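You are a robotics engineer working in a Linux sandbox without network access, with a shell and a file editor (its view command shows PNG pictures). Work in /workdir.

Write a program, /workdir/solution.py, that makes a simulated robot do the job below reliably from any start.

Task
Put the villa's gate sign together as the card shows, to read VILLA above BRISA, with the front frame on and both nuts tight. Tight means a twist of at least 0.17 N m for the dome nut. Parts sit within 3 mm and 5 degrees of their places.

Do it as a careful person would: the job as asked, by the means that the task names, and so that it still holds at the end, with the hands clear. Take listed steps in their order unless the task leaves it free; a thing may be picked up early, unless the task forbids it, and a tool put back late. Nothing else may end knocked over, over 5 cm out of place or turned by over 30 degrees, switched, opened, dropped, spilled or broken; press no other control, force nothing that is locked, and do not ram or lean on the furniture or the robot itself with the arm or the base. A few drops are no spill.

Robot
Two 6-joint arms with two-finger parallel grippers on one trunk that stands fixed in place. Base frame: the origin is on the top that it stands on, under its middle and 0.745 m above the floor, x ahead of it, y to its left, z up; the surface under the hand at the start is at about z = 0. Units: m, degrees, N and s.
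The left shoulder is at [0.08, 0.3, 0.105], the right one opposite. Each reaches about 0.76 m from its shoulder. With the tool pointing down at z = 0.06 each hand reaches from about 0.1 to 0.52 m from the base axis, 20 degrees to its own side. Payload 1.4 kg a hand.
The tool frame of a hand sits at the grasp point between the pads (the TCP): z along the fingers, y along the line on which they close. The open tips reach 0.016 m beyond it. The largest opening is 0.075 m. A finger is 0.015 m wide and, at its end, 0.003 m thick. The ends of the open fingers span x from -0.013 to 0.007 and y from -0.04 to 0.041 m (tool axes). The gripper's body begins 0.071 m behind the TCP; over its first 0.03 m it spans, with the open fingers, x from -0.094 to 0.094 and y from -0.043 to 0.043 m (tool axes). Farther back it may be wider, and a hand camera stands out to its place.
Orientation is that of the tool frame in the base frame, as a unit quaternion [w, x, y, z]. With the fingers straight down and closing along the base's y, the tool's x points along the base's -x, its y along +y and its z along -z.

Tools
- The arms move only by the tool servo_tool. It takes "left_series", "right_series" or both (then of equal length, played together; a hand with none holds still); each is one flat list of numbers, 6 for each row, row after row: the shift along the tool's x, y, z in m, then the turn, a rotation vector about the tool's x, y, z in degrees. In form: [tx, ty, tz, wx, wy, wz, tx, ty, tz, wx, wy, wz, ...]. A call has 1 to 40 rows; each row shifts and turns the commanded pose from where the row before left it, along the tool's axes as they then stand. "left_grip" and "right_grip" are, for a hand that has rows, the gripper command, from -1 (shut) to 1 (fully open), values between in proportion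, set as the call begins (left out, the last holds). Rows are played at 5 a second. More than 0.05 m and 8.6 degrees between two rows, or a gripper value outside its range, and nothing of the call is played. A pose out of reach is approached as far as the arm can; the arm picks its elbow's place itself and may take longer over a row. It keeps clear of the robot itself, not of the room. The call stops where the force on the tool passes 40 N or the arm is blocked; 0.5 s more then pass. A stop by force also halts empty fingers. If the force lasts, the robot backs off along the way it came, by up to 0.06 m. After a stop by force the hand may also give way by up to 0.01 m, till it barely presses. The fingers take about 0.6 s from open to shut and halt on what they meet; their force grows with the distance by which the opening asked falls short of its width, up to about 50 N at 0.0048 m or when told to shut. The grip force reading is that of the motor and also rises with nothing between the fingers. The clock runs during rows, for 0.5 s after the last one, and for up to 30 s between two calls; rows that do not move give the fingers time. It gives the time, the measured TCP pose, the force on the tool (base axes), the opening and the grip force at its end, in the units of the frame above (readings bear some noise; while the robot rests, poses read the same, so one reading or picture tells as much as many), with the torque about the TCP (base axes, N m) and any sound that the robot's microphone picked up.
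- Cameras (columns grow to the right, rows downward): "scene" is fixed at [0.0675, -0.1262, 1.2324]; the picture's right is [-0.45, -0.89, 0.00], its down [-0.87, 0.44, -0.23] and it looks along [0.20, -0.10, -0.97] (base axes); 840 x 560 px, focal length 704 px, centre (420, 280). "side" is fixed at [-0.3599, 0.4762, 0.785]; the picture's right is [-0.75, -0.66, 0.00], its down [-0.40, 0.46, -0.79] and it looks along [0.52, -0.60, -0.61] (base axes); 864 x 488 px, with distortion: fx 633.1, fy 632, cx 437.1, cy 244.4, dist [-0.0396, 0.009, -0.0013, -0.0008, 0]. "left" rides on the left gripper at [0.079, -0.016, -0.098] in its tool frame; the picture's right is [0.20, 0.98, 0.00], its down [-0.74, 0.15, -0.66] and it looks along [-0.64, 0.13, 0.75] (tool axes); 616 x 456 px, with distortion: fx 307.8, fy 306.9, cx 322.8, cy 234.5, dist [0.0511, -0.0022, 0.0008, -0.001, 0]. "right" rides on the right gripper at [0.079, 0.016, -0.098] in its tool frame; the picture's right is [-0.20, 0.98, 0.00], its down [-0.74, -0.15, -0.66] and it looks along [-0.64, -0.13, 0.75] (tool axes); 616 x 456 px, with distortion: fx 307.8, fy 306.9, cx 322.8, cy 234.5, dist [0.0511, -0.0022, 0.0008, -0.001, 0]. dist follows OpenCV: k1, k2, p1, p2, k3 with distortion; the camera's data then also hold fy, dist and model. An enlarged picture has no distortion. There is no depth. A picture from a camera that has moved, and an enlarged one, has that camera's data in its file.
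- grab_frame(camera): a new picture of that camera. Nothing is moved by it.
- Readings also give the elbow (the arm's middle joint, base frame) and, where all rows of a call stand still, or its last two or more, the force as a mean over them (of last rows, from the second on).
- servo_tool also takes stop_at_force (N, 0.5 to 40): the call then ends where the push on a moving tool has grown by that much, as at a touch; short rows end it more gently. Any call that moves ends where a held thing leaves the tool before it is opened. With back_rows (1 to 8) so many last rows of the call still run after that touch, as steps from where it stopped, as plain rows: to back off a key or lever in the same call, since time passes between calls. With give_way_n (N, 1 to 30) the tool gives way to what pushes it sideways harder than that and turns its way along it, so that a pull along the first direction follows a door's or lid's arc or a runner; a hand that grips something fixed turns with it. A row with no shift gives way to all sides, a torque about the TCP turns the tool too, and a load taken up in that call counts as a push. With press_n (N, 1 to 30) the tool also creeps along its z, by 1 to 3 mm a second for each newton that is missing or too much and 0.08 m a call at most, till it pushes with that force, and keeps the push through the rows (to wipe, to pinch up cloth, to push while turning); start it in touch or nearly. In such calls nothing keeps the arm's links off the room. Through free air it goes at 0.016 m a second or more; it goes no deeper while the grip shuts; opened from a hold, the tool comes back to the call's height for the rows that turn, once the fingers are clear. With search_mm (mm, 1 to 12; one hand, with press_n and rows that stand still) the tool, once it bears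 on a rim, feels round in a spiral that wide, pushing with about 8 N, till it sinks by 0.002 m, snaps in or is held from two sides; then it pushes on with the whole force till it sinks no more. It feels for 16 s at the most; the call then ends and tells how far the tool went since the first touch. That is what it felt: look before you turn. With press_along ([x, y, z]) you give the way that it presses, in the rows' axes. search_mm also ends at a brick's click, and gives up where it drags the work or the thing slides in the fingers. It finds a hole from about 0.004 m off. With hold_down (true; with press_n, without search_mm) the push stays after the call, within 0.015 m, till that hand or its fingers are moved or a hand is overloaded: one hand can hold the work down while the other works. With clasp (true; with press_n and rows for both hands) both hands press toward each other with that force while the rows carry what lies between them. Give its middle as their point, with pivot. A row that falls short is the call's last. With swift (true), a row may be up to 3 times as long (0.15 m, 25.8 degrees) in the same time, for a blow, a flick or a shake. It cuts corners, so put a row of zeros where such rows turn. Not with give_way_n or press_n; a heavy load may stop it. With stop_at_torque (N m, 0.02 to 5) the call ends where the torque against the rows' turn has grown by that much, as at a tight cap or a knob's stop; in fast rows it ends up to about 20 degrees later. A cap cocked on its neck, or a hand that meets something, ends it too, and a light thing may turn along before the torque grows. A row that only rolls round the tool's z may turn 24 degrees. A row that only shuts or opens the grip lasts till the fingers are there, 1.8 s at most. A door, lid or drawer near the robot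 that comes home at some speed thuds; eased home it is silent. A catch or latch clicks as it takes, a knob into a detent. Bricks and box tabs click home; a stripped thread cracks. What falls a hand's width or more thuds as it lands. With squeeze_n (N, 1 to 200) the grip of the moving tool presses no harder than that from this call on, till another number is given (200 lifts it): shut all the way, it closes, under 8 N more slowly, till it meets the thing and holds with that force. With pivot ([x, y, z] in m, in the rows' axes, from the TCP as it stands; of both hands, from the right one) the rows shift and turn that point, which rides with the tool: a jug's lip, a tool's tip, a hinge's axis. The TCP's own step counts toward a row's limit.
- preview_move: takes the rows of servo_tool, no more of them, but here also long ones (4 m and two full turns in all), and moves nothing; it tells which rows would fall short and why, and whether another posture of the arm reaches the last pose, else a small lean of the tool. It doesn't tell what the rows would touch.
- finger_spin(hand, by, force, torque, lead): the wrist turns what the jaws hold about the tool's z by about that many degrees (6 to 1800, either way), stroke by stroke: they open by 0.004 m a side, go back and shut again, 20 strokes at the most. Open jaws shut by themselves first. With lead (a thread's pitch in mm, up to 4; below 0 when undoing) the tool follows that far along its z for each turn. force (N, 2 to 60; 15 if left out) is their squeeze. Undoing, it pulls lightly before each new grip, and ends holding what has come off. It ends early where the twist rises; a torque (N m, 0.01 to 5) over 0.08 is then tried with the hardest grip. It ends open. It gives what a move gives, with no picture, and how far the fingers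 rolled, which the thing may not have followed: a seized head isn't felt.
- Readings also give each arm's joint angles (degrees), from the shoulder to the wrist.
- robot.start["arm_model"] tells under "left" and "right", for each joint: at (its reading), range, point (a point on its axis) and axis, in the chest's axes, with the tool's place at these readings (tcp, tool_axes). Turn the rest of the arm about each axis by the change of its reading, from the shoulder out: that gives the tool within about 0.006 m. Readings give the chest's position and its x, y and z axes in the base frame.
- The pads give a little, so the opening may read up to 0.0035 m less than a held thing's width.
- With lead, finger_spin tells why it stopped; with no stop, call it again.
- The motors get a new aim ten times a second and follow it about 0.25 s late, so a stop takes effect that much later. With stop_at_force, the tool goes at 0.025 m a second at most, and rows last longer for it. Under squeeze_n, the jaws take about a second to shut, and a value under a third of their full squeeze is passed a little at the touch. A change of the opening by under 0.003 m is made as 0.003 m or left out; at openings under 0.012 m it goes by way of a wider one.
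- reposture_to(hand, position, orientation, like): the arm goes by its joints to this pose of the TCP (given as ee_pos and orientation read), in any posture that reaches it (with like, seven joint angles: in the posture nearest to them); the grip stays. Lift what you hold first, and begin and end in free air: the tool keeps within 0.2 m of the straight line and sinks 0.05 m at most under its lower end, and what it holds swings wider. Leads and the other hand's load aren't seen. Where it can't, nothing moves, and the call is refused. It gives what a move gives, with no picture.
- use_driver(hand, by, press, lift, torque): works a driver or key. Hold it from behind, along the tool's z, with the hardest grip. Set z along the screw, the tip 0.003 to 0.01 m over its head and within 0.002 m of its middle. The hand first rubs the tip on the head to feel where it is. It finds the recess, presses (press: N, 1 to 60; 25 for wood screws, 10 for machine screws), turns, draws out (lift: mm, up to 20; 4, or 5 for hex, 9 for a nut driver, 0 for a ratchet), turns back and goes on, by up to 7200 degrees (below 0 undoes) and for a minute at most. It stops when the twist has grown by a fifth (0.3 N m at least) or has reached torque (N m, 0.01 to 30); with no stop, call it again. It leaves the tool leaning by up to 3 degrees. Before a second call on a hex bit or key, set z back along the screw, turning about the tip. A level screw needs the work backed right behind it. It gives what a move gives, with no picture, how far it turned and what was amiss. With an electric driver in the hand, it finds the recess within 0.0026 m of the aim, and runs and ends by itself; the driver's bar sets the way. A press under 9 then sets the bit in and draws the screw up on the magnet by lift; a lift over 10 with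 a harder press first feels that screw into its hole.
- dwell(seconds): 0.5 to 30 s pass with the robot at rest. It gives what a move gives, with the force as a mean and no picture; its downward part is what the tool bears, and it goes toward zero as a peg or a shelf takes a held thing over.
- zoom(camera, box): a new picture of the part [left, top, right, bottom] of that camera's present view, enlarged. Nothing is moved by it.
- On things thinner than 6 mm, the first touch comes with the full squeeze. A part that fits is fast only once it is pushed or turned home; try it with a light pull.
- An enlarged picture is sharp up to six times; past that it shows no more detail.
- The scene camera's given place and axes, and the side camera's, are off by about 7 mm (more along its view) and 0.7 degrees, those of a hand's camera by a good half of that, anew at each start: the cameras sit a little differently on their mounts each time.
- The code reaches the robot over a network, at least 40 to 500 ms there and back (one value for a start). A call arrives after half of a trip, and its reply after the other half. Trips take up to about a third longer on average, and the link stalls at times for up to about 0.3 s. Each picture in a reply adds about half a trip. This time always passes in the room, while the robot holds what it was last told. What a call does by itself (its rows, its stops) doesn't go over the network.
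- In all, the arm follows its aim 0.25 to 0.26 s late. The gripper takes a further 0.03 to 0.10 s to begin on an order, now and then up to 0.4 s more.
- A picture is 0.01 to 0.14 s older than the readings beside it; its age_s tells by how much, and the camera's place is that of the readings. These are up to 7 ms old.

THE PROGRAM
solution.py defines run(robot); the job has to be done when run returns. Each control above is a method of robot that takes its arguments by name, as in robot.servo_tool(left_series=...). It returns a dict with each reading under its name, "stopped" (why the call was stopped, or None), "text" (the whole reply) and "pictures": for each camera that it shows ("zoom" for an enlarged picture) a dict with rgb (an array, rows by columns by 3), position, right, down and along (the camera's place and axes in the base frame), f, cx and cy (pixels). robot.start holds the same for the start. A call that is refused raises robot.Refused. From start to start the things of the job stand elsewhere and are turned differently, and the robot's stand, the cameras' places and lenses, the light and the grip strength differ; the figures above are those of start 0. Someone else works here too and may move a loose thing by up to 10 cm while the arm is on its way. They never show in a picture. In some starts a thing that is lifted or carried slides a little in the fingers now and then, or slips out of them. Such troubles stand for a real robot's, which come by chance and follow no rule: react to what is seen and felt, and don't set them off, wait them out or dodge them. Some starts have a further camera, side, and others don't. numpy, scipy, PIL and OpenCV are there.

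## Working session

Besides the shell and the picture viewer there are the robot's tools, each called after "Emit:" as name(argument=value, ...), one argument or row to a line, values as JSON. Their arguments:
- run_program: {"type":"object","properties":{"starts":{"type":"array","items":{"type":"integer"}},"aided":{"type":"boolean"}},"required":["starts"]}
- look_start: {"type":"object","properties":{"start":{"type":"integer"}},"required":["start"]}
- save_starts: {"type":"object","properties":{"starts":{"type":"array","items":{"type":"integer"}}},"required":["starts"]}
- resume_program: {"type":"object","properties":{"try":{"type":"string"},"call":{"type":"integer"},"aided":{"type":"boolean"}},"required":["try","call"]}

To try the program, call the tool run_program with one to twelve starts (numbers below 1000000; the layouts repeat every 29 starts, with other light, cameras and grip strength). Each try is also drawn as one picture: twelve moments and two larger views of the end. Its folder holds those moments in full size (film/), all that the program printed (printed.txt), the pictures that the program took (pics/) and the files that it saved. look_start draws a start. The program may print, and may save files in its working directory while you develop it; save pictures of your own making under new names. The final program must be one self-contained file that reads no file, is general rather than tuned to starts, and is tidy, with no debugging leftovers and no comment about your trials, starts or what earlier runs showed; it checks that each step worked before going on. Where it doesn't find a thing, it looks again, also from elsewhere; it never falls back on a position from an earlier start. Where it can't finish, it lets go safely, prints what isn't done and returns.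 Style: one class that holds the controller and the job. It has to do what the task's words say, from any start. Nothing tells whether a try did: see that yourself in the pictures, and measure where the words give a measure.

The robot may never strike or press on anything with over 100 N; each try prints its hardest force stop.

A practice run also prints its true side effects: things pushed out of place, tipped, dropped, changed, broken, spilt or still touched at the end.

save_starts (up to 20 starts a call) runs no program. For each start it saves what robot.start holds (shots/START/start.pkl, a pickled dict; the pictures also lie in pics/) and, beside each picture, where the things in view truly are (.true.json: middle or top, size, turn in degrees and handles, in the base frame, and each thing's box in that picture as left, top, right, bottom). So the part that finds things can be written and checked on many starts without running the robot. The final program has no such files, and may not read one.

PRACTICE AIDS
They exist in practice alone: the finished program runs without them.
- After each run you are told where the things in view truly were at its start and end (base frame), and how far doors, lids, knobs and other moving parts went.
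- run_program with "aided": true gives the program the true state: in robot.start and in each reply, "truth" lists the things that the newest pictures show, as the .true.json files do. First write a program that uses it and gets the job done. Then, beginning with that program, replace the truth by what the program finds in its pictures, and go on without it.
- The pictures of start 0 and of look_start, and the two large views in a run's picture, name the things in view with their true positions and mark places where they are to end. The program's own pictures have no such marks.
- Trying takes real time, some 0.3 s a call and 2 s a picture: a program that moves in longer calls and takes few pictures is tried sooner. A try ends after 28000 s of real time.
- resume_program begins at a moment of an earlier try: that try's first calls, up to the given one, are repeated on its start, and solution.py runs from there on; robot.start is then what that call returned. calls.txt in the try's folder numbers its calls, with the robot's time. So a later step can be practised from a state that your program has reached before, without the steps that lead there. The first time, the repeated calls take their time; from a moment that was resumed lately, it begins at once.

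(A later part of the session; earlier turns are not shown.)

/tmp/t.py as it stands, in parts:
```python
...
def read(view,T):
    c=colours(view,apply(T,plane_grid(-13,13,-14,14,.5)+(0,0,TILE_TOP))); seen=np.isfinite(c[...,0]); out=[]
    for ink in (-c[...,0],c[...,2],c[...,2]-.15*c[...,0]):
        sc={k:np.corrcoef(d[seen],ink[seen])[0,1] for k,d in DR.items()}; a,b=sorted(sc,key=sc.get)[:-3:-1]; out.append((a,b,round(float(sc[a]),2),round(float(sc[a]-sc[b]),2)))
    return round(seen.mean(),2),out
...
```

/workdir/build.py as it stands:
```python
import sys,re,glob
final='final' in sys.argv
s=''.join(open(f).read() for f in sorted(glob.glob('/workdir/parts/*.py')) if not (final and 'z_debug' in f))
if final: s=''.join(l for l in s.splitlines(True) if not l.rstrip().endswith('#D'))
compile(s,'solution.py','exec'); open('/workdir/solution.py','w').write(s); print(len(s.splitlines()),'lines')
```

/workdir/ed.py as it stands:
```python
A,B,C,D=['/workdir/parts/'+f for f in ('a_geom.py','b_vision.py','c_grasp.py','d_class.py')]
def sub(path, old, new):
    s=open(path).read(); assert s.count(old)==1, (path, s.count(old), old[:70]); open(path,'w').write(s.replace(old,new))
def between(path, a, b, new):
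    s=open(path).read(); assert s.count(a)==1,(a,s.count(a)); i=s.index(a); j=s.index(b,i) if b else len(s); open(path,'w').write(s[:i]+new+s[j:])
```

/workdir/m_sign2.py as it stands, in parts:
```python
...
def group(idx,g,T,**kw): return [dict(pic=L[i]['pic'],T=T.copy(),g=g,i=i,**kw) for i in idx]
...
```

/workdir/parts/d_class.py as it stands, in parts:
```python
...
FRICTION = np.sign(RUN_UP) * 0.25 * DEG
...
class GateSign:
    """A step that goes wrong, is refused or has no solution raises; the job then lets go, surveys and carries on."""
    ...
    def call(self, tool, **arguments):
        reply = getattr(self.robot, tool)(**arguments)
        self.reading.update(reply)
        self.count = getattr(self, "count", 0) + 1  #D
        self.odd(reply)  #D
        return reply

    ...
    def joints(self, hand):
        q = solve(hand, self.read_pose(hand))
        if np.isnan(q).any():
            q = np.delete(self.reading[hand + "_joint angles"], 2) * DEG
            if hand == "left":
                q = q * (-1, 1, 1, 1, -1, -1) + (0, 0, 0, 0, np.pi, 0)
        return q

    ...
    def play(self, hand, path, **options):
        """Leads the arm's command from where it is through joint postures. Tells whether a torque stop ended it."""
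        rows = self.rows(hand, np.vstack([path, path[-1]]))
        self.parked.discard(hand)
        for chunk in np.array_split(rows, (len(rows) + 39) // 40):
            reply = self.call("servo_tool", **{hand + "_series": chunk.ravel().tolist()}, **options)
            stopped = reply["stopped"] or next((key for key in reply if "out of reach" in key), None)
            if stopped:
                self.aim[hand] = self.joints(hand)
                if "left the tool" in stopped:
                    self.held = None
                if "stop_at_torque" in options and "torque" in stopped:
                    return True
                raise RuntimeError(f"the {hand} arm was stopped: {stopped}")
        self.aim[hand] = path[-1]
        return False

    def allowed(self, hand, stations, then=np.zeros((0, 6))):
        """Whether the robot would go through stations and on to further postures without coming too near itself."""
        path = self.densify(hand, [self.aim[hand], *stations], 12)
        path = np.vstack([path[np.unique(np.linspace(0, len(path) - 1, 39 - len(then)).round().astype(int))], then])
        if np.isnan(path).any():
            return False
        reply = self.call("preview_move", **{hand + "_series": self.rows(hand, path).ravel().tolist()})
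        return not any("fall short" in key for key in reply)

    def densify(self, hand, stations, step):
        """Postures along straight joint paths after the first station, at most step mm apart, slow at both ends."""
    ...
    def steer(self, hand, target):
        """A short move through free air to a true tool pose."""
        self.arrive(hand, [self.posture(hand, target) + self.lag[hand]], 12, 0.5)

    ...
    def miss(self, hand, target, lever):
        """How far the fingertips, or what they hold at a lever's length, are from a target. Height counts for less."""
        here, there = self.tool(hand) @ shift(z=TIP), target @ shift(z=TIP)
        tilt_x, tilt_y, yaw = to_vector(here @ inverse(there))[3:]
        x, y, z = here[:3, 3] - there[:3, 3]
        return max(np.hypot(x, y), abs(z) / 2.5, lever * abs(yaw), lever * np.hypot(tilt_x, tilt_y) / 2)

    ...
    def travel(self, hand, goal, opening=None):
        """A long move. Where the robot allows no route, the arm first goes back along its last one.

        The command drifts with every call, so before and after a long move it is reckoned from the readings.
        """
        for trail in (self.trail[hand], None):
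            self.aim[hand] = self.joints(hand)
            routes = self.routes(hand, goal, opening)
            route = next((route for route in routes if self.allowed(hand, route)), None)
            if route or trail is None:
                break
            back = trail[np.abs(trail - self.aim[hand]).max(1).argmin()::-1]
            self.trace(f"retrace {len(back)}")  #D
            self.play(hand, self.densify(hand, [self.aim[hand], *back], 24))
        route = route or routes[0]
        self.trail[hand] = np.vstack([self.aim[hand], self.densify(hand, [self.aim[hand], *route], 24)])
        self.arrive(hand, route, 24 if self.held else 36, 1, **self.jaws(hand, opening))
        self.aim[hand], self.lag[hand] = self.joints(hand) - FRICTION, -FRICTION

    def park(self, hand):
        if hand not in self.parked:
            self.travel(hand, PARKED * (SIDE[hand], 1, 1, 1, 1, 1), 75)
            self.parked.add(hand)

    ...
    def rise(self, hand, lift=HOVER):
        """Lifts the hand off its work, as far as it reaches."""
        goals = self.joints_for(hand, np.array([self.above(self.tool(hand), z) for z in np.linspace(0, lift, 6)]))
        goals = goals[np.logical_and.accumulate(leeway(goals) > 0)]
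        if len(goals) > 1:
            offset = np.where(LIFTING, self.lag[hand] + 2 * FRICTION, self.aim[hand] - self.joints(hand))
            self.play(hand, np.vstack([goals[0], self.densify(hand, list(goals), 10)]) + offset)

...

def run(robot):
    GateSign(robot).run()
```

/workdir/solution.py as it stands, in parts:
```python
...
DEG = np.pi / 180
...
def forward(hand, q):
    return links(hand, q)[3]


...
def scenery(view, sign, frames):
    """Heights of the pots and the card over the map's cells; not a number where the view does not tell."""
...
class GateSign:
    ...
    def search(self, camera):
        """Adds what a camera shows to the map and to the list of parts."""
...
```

```bash
cd /workdir; cp keep/v12_letter.py solution.py; cat runs/060*/printed.txt | cut -c1-330; ls runs/060*/pics
```

```text
start aim [-0.4 25.2 78.  77.6 90.3 -0.4] meas [-0.4 25.2 78.  77.6 90.3 -0.4] [0.4, 25.2, 0.0, 78.0, 77.6, 89.7, 0.4] F [0.1, -0.2, -0.2] M [-0.05, 0.02, -0.01] tcp [0.3974, 0.2966, 0.1066]
up aim [ -13.   20.   70.   83.   88. -101.] meas [ -12.9   20.4   70.1   83.    88.2 -100.8] [12.9, 20.4, 0.0, 70.1, 83.0, 91.9, 100.8] F [-0.3, -0.3, -0.3] M [0.04, -0.01, -0.02] tcp [0.4345, 0.1753, 0.1714]
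mid aim [ -13.   40.   50.   83.   88. -101.] meas [ -12.8   39.8   50.    80.4   88.1 -100.6] [12.8, 39.8, 0.0, 50.1, 80.4, 91.9, 100.7] F [-2.5, 1.1, -1.8] M [-0.01, -0.11, -0.02] tcp [0.5223, 0.1561, 0.1317]
far high aim [ -13.   50.   38.   84.   88. -101.] meas [ -12.9   49.    40.6   77.4   88.1 -100.7] [12.9, 49.0, 0.0, 40.5, 77.4, 91.9, 100.7] F [-3.4, 0.7, -1.8] M [-0.04, -0.2, 0.0] tcp [0.5645, 0.1459, 0.1068]
far 2 aim [ -13.   53.   36.   84.   88. -101.] meas [ -13.    52.5   36.7   75.9   88.1 -100.8] [12.9, 52.6, 0.0, 36.5, 75.9, 91.9, 100.8] F [-2.3, 0.1, -2.6] M [-0.04, -0.25, -0.01] tcp [0.5816, 0.1414, 0.0981]
far aim [ -13.   56.   35.   84.   88. -101.] meas [ -13.    55.4   35.3   75.2   88.  -100.7] [13.0, 55.4, 0.0, 35.3, 75.2, 92.0, 100.8] F [-3.8, 1.2, -1.2] M [-0.09, -0.31, 0.0] tcp [0.5872, 0.1401, 0.0792]
clock: 10.3
left_ee_pos: [0.5872, 0.1401, 0.0792]
left_orientation: [0.081, -0.689, 0.714, -0.093]
left_force: [-3.8, 1.2, -1.2]
left_wrist_torque: [-0.09, -0.31, 0.0]
left_grip_width: 0.0749
left_finger_force: 0.0
left_joint angles: [13.0, 55.4, 0.0, 35.3, 75.2, 92.0, 100.8]
left_elbow: [0.291, 0.2471, 0.2549]
right_ee_pos: [0.3969, -0.2966, 0.1219]
right_orientation: [-0.012, -0.001, 1.0, 0.002]
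right_force: [0.1, -0.5, -0.4]
right_wrist_torque: [0.0, -0.02, 0.02]
right_grip_width: 0.0749
right_finger_force: 0.1
right_joint angles: [0.4, 25.9, 0.0, 73.6, 81.9, 89.8, 0.3]
right_elbow: [0.195, -0.2991, 0.3421]
left joints allow a turn about the tool's z of: [10.0, -10.0]
chest position: [0.0001, -0.0001, 0.1049]
chest axes: [[1.0, 0.0, 0.0], [0.0, 1.0, 0.0], [0.0, 0.0, 1.0]]
far 78 aim [ -13.   56.   35.   78.   88. -101.] meas [ -13.    55.7   35.3   75.1   88.1 -100.8] [13.0, 55.6, 0.0, 35.5, 74.9, 92.0, 100.8] F [-0.6, 0.4, 0.3] M [-0.01, -0.11, 0.02] tcp [0.5877, 0.1399, 0.0765]
far 84 aim [ -13.   56.   35.   84.   88. -101.] meas [ -12.9   55.8   35.5   75.6   88.1 -100.8] [13.0, 55.6, 0.0, 35.9, 75.3, 91.9, 100.9] F [-1.4, 0.5, -1.2] M [-0.08, -0.28, -0.02] tcp [0.5851, 0.1408, 0.0738]
mid aim [ -13.   40.   50.   83.   88. -101.] meas [ -13.    40.7   49.    80.2   88.  -100.9] [13.0, 40.8, 0.0, 48.9, 80.4, 92.0, 100.9] F [1.2, -0.1, 0.2] M [-0.02, -0.1, 0.0] tcp [0.5263, 0.1539, 0.1297]
the left arm was stopped: left hand out of reach, approached as far as the arm can
over aim [ -13.    39.5   51.8   81.2   88.1 -100.9] meas [ -13.    39.5   51.8   81.2   88.1 -100.9] [13.0, 39.4, 0.0, 52.0, 81.0, 91.9, 100.9] F [-0.1, 0.0, 0.1] M [-0.04, -0.2, -0.02] tcp [0.5134, 0.1565, 0.1248]
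clock: 18.5
left_ee_pos: [0.516, 0.1567, 0.1241]
left_orientation: [0.053, -0.693, 0.717, -0.05]
left_force: [-1.6, 0.2, 0.8]
left_wrist_torque: [-0.02, -0.02, -0.01]
left_grip_width: 0.0749
left_finger_force: 0.0
left_joint angles: [13.0, 39.4, 0.0, 52.3, 80.2, 92.0, 100.9]
left_elbow: [0.243, 0.258, 0.309]
right_ee_pos: [0.3969, -0.2966, 0.1219]
right_orientation: [-0.012, -0.001, 1.0, 0.002]
right_force: [0.4, 0.0, 0.6]
right_wrist_torque: [-0.01, -0.02, 0.02]
right_grip_width: 0.0749
right_finger_force: 0.0
right_joint angles: [0.4, 25.9, 0.0, 73.6, 81.9, 89.8, 0.3]
right_elbow: [0.195, -0.2991, 0.3421]
chest position: [0.0001, -0.0001, 0.1049]
chest axes: [[1.0, 0.0, 0.0], [0.0, 1.0, 0.0], [0.0, 0.0, 1.0]]
reposture aim [ -12.9   39.4   52.2   80.3   88.  -100.9] meas [ -12.9   39.4   52.2   80.3   88.  -100.9] [13.0, 39.4, 0.0, 52.3, 80.2, 92.0, 100.9] F [-1.6, 0.2, 0.8] M [-0.02, -0.02, -0.01] tcp [0.516, 0.1567, 0.1241]
mid 80 aim [ -13.   40.   50.   80.   88. -101.] meas [ -13.    39.4   50.6   80.2   88.  -100.8] [13.0, 39.4, 0.0, 50.6, 80.1, 92.1, 100.9] F [-2.5, 0.4, -1.1] M [0.0, 0.01, 0.02] tcp [0.5212, 0.1551, 0.1318]
up aim [ -13.   20.   70.   83.   88. -101.] meas [ -13.1   20.7   69.    83.5   88.1 -100.9] [13.1, 20.7, 0.0, 69.1, 83.5, 91.9, 101.0] F [2.1, -1.2, 0.2] M [-0.01, -0.03, -0.02] tcp [0.436, 0.174, 0.174]
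reposture aim [ -13.1   20.8   69.    83.5   88.1 -101. ] meas [ -13.1   20.8   69.    83.5   88.1 -101. ] [13.1, 20.7, 0.0, 69.1, 83.4, 91.9, 101.0] F [-1.0, 1.0, -1.2] M [0.0, -0.03, 0.03] tcp [0.4363, 0.1736, 0.1737]
23.1
Traceback (most recent call last):
  File "solution.py", line 1870, in run
    raise SystemError('experiment over')
SystemError: experiment over
000_left.json
000_left.png
000_right.json
000_right.png
000_scene.json
000_scene.png
000_side.json
000_side.png
005_scene.json
005_scene.png
008_scene.json
008_scene.png
009_side.json
009_side.png
```

```bash
cd /workdir; cat > /tmp/e.py <<'E'
from ed import *
sub(D,'''            if stopped:
                self.aim[hand] = self.joints(hand)
                if "left the tool" in stopped:''','''            if stopped:
                if not reply["stopped"]:
                    self.reset_command(hand)
                self.aim[hand] = self.joints(hand)
                if "left the tool" in stopped:''')
sub(D,'''    def allowed(self, hand, stations,''','''    def reset_command(self, hand):
        """Brings the robot's command back to where the arm is, for it runs on beyond a joint that is at its end."""
        self.trace("reset")  #D
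        with suppress(self.robot.Refused):
            self.call("reposture_to", hand=hand, position=self.reading[hand + "_ee_pos"],
                      orientation=self.reading[hand + "_orientation"], like=self.reading[hand + "_joint angles"])

    def reckon(self, hand):
        """The command drifts with every call, so before and after a long move it is reckoned from the readings."""
        if np.abs(self.aim[hand] - self.joints(hand)).max() > 4 * DEG:
            self.reset_command(hand)
        return self.joints(hand)

    def allowed(self, hand, stations,''')
sub(D,'''        """A long move. Where the robot allows no route, the arm first goes back along its last one.

        The command drifts with every call, so before and after a long move it is reckoned from the readings.
        """
        for trail in (self.trail[hand], None):
            self.aim[hand] = self.joints(hand)
''','''        """A long move. Where the robot allows no route, the arm first goes back along its last one."""
        for trail in (self.trail[hand], None):
            self.aim[hand] = self.reckon(hand)
''')
sub(D,'''self.aim[hand], self.lag[hand] = self.joints(hand) - FRICTION, -FRICTION''','''self.aim[hand], self.lag[hand] = self.reckon(hand) - FRICTION, -FRICTION''')
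E
export PYTHONPATH=.:$PYTHONPATH; python3 /tmp/e.py; sed -n '/def effort/,/def detour/p' parts/d_class.py; grep -n "^HOVER" parts/*.py; rm -f resume.txt; python3 build.py final; cp solution.py keep/v12_final.py; python3 - <<'E'
s=open('solution.py').read()
s=s[:s.index('def run(robot):')]+'''
def run(robot):
    g=GateSign(robot); h='left'
    np.set_printoptions(precision=1,suppress=True,linewidth=200)
    def show(t):
        r=g.reading
        print(t,'aim',g.aim[h]/DEG,'meas',g.joints(h)/DEG,'M',r['left_wrist_torque'],'tcp',r['left_ee_pos'], r['left_grip_width'], r['clock'])
    g.scenery[:]=0
    g.heights=lambda *a,**k: g.scenery
    q=np.array([-13,56,35,84,88,-101])*DEG
    g.travel(h,q,44); show('travel')
    T=forward(h,np.array([-13,54.5,44.9,75.4,88,-101])*DEG)
    for k in range(3):
        g.steer(h,T); show('steer'); print(g.miss(h,T,30))
    try: g.rise(h)
    except RuntimeError as e: print(e)
    show('rise')
    g.park(h); show('park')
    g.travel(h,np.array([-13,40,50,80,88,-101])*DEG,44); show('travel')
    try: g.play(h,g.densify(h,[g.aim[h],np.array([-13,40,50,99,88,-101])*DEG],24))
    except RuntimeError as e: print(e)
    show('over')
    g.park(h); show('park')
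    raise SystemError('experiment over')
'''
open('solution.py','w').write(s)
E
```

```text
    def effort(self, hand, poses, grasps, heights, fingers, spare):
        """What it costs to use each grasp (columns) on a part at each pose (rows); infinite where it cannot be done."""
        tools = poses[:, None] @ np.array([grasp["tool"] for grasp in grasps])
        points = np.array([grasp[fingers] for grasp in grasps])
        cost = np.zeros(tools.shape[:2])
        for height in (HOVER, 0, 18, 32):
            rows, columns = np.nonzero(np.isfinite(cost))
            q = self.joints_for(hand, self.above(tools[rows, columns], height))
            free = leeway(q) / DEG
            fine = free > spare
            fine[fine] = self.room(hand, q[fine], heights, points[columns[fine]]) > -0.5
            strain = 12 / np.maximum(free, 1) + np.maximum(q[:, 2] / DEG - 136, 0)
            cost[rows, columns] = np.where(fine, np.maximum(cost[rows, columns], strain), np.inf)
        for other, T, penalty in self.avoided:
            if other == hand:
                cost[(np.abs(tools - T)[..., :3, :3].max((-1, -2)) < 0.1) & (gap(tools, T) < 10)] += penalty
        return cost

    def penalty(self, hand, T):
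        """What it costs that the robot may refuse to come so near itself as a tool pose needs."""
        route = self.routes(hand, self.posture(hand, self.above(T, HOVER)))[0]
        for margin, cost in ((7, 0), (2, 10)):
            postures = self.joints_for(hand, np.array([pose(p=offset) @ self.above(T, height) for height in (15, 0)
                                                       for offset in box((-margin, margin), (-margin, margin))]))
            if self.allowed(hand, route, np.vstack([route[-1] + RUN_UP, postures[:4] + RUN_UP, postures])):
                return cost
        return np.inf

    def plan(self, part, goals, heights, extra):
        """The best next move of a part: (cost, hand, grasp, pose, whether that pose is a goal or only on the way)."""
        grasps, moves, picks, ends = GRASPS[part["kind"]], [], {}, {}
        own = np.array([grasp["cost"] for grasp in grasps])
        barred = [0 if grasp["mounts"] else np.inf for grasp in grasps]
        for hand in SIDE:
            picks[hand] = own + self.effort(hand, part["pose"][None], grasps, heights, "points", 4)[0]
            end = self.effort(hand, goals, grasps, heights, "closed", 4) + barred
            ends[hand] = own + end.min(0) + extra[hand]
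            i = (picks[hand] + ends[hand]).argmin()
            moves.append((picks[hand][i] + ends[hand][i], hand, grasps[i], goals[end[:, i].argmin()], True))
        return min(moves, key=lambda move: move[0]), picks, ends

    def detour(self, part, goals, heights, picks, ends):
parts/c_grasp.py:5:HOVER, TRAY_END = 45, 76.2
1847 lines
```

Emit:
run_program(
  starts=[626498],
)

```text
start 626498: the program crashed; ended at 48 s after 17 calls; force stops 0; side effects: none; picture: runs/061_start626498/film.png
truly, at the start (base frame, m): letter tile middle [0.129, -0.146, 0.005], turned 27.0 degrees; letter tile middle [0.233, 0.35, 0.005], turned -30.0 degrees; letter tile middle [0.207, -0.329, 0.005], turned -25.0 degrees; letter tile middle [0.123, 0.085, 0.005], turned -85.0 degrees; letter tile middle [0.26, -0.149, 0.005], turned -117.0 degrees; letter tile middle [0.403, 0.384, 0.005], turned 15.0 degrees; letter tile middle [0.495, 0.086, 0.005], turned 162.0 degrees; letter tile middle [0.143, 0.019, 0.005], turned 146.0 degrees; letter tile middle [0.498, 0.194, 0.005], turned -15.0 degrees; letter tile middle [0.201, 0.249, 0.005], turned -128.0 degrees; front frame middle [0.423, -0.239, 0.017], turned -71.0 degrees; dome nut middle [0.553, 0.153, 0.009], turned 165.0 degrees; dome nut middle [0.443, 0.269, 0.009], turned -70.0 degrees; frame rest middle [0.423, -0.239, 0.007], turned -71.0 degrees; clay flower pot middle [0.405, -0.47, 0.038], turned -90.0 degrees; clay flower pot middle [0.435, 0.55, 0.043], turned -90.0 degrees
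truly, at the end (base frame, m): letter tile middle [0.129, -0.146, 0.005], turned 27.0 degrees; letter tile middle [0.233, 0.35, 0.005], turned -30.0 degrees; letter tile middle [0.207, -0.329, 0.005], turned -25.0 degrees; letter tile middle [0.123, 0.085, 0.005], turned -85.0 degrees; letter tile middle [0.26, -0.149, 0.005], turned -117.0 degrees; letter tile middle [0.403, 0.384, 0.005], turned 15.0 degrees; letter tile middle [0.495, 0.086, 0.005], turned 162.0 degrees; letter tile middle [0.143, 0.019, 0.005], turned 146.0 degrees; letter tile middle [0.498, 0.194, 0.005], turned -15.0 degrees; letter tile middle [0.201, 0.249, 0.005], turned -128.0 degrees; front frame middle [0.423, -0.239, 0.017], turned -71.0 degrees; dome nut middle [0.553, 0.153, 0.009], turned 165.0 degrees; dome nut middle [0.443, 0.269, 0.009], turned -70.0 degrees; frame rest middle [0.423, -0.239, 0.007], turned -71.0 degrees; clay flower pot middle [0.405, -0.47, 0.038], turned -90.0 degrees; clay flower pot middle [0.705, -0.42, 0.051], turned -90.0 degrees
travel aim [ -12.9   56.1   35.    73.9   88.1 -100.7] meas [ -12.7   55.8   34.7   74.2   88.4 -100.5] M [0.01, -0.04, -0.01] tcp [0.5933, 0.1406, 0.08] 0.0441 6.1
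steer aim [ -13.2   54.7   45.2   75.2   87.8 -101.2] meas [ -13.    53.7   46.1   75.6   88.5 -100.7] M [0.0, 0.0, -0.01] tcp [0.55, 0.1474, 0.0388] 0.0441 9.4
5.257714267899064
steer aim [ -13.3   55.2   44.6   75.    87.5 -101.4] meas [ -13.    54.1   45.3   75.6   88.1 -101.1] M [0.0, 0.02, -0.01] tcp [0.5532, 0.1471, 0.0393] 0.0441 11.6
1.919639167605917
steer aim [ -13.2   55.4   44.3   74.9   87.5 -101.3] meas [ -13.    54.7   43.8   76.4   87.8 -101.1] M [-0.01, -0.01, 0.02] tcp [0.555, 0.1476, 0.0402] 0.0441 13.7
1.0656945145992012
rise aim [ -13.3   57.8   29.8   86.7   87.5 -101.4] meas [ -13.2   56.    33.    73.6   87.8 -101.1] M [-0.08, -0.43, 0.01] tcp [0.6, 0.1356, 0.0888] 0.0441 16.2
park aim [142.3  15.4  71.8  82.   90.1   0.2] meas [142.6  15.1  71.5  82.2  90.4   0.4] M [-0.02, -0.01, -0.01] tcp [-0.2041, 0.5032, 0.1898] 0.0749 27.9
travel aim [ -13.    40.    49.5   79.9   88.4 -100.8] meas [ -12.7   39.7   49.3   80.1   88.7 -100.6] M [-0.01, 0.02, -0.01] tcp [0.5256, 0.1544, 0.137] 0.0441 36.9
the left arm was stopped: left hand out of reach, approached as far as the arm can
over aim [ -12.8   39.7   51.5   80.    88.3 -100.9] meas [ -12.8   39.7   51.5   80.    88.3 -100.9] M [0.03, 0.0, 0.02] tcp [0.5196, 0.1562, 0.1252] 0.0441 39.4
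park aim [142.   15.3  69.6  83.5  89.9   0.3] meas [142.3  15.1  69.4  83.7  90.1   0.5] M [0.0, 0.01, -0.04] tcp [-0.2033, 0.5037, 0.199] 0.0749 48.4
Traceback (most recent call last):
  File "solution.py", line 1869, in run
    raise SystemError('experiment over')
SystemError: experiment over
```

```bash
cd /workdir; cp keep/v12_final.py solution.py; cat runs/061*/printed.txt | cut -c1-330
```

```text
travel aim [ -12.9   56.1   35.    73.9   88.1 -100.7] meas [ -12.7   55.8   34.7   74.2   88.4 -100.5] M [0.01, -0.04, -0.01] tcp [0.5933, 0.1406, 0.08] 0.0441 6.1
steer aim [ -13.2   54.7   45.2   75.2   87.8 -101.2] meas [ -13.    53.7   46.1   75.6   88.5 -100.7] M [0.0, 0.0, -0.01] tcp [0.55, 0.1474, 0.0388] 0.0441 9.4
5.257714267899064
steer aim [ -13.3   55.2   44.6   75.    87.5 -101.4] meas [ -13.    54.1   45.3   75.6   88.1 -101.1] M [0.0, 0.02, -0.01] tcp [0.5532, 0.1471, 0.0393] 0.0441 11.6
1.919639167605917
steer aim [ -13.2   55.4   44.3   74.9   87.5 -101.3] meas [ -13.    54.7   43.8   76.4   87.8 -101.1] M [-0.01, -0.01, 0.02] tcp [0.555, 0.1476, 0.0402] 0.0441 13.7
1.0656945145992012
rise aim [ -13.3   57.8   29.8   86.7   87.5 -101.4] meas [ -13.2   56.    33.    73.6   87.8 -101.1] M [-0.08, -0.43, 0.01] tcp [0.6, 0.1356, 0.0888] 0.0441 16.2
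park aim [142.3  15.4  71.8  82.   90.1   0.2] meas [142.6  15.1  71.5  82.2  90.4   0.4] M [-0.02, -0.01, -0.01] tcp [-0.2041, 0.5032, 0.1898] 0.0749 27.9
travel aim [ -13.    40.    49.5   79.9   88.4 -100.8] meas [ -12.7   39.7   49.3   80.1   88.7 -100.6] M [-0.01, 0.02, -0.01] tcp [0.5256, 0.1544, 0.137] 0.0441 36.9
the left arm was stopped: left hand out of reach, approached as far as the arm can
over aim [ -12.8   39.7   51.5   80.    88.3 -100.9] meas [ -12.8   39.7   51.5   80.    88.3 -100.9] M [0.03, 0.0, 0.02] tcp [0.5196, 0.1562, 0.1252] 0.0441 39.4
park aim [142.   15.3  69.6  83.5  89.9   0.3] meas [142.3  15.1  69.4  83.7  90.1   0.5] M [0.0, 0.01, -0.04] tcp [-0.2033, 0.5037, 0.199] 0.0749 48.4
Traceback (most recent call last):
  File "solution.py", line 1869, in run
    raise SystemError('experiment over')
SystemError: experiment over
```

```bash
cd /workdir; cmp solution.py keep/v12_final.py && echo same; cp -r parts keep/parts_v12; awk 'length>120' solution.py | wc -l; grep -n -c "#D\|trace\|pickle\|open(" solution.py; python3 -m pyflakes solution.py 2>&1 | head; python3 - <<'E'
import glob,re
used={int(re.search(r'start(\d+)',d).group(1)) for d in glob.glob('runs/*start*')}|{int(d.split('/')[-1]) for d in glob.glob('shots/*') if d.split('/')[-1].isdigit()}
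S=[857663,761100,677610,934465,561700,412337,538216,271904,905118,66421,11+29*14021,23+29*26377]
print([(s,s%29,s in used) for s in S]); print(S)
E
```

```text
same
0
0
python3.13: No module named pyflakes
[(857663, 17, False), (761100, 24, False), (677610, 25, False), (934465, 27, False), (561700, 28, False), (412337, 15, False), (538216, 5, False), (271904, 0, False), (905118, 28, False), (66421, 11, False), (406620, 11, False), (764956, 23, False)]
[857663, 761100, 677610, 934465, 561700, 412337, 538216, 271904, 905118, 66421, 406620, 764956]
```

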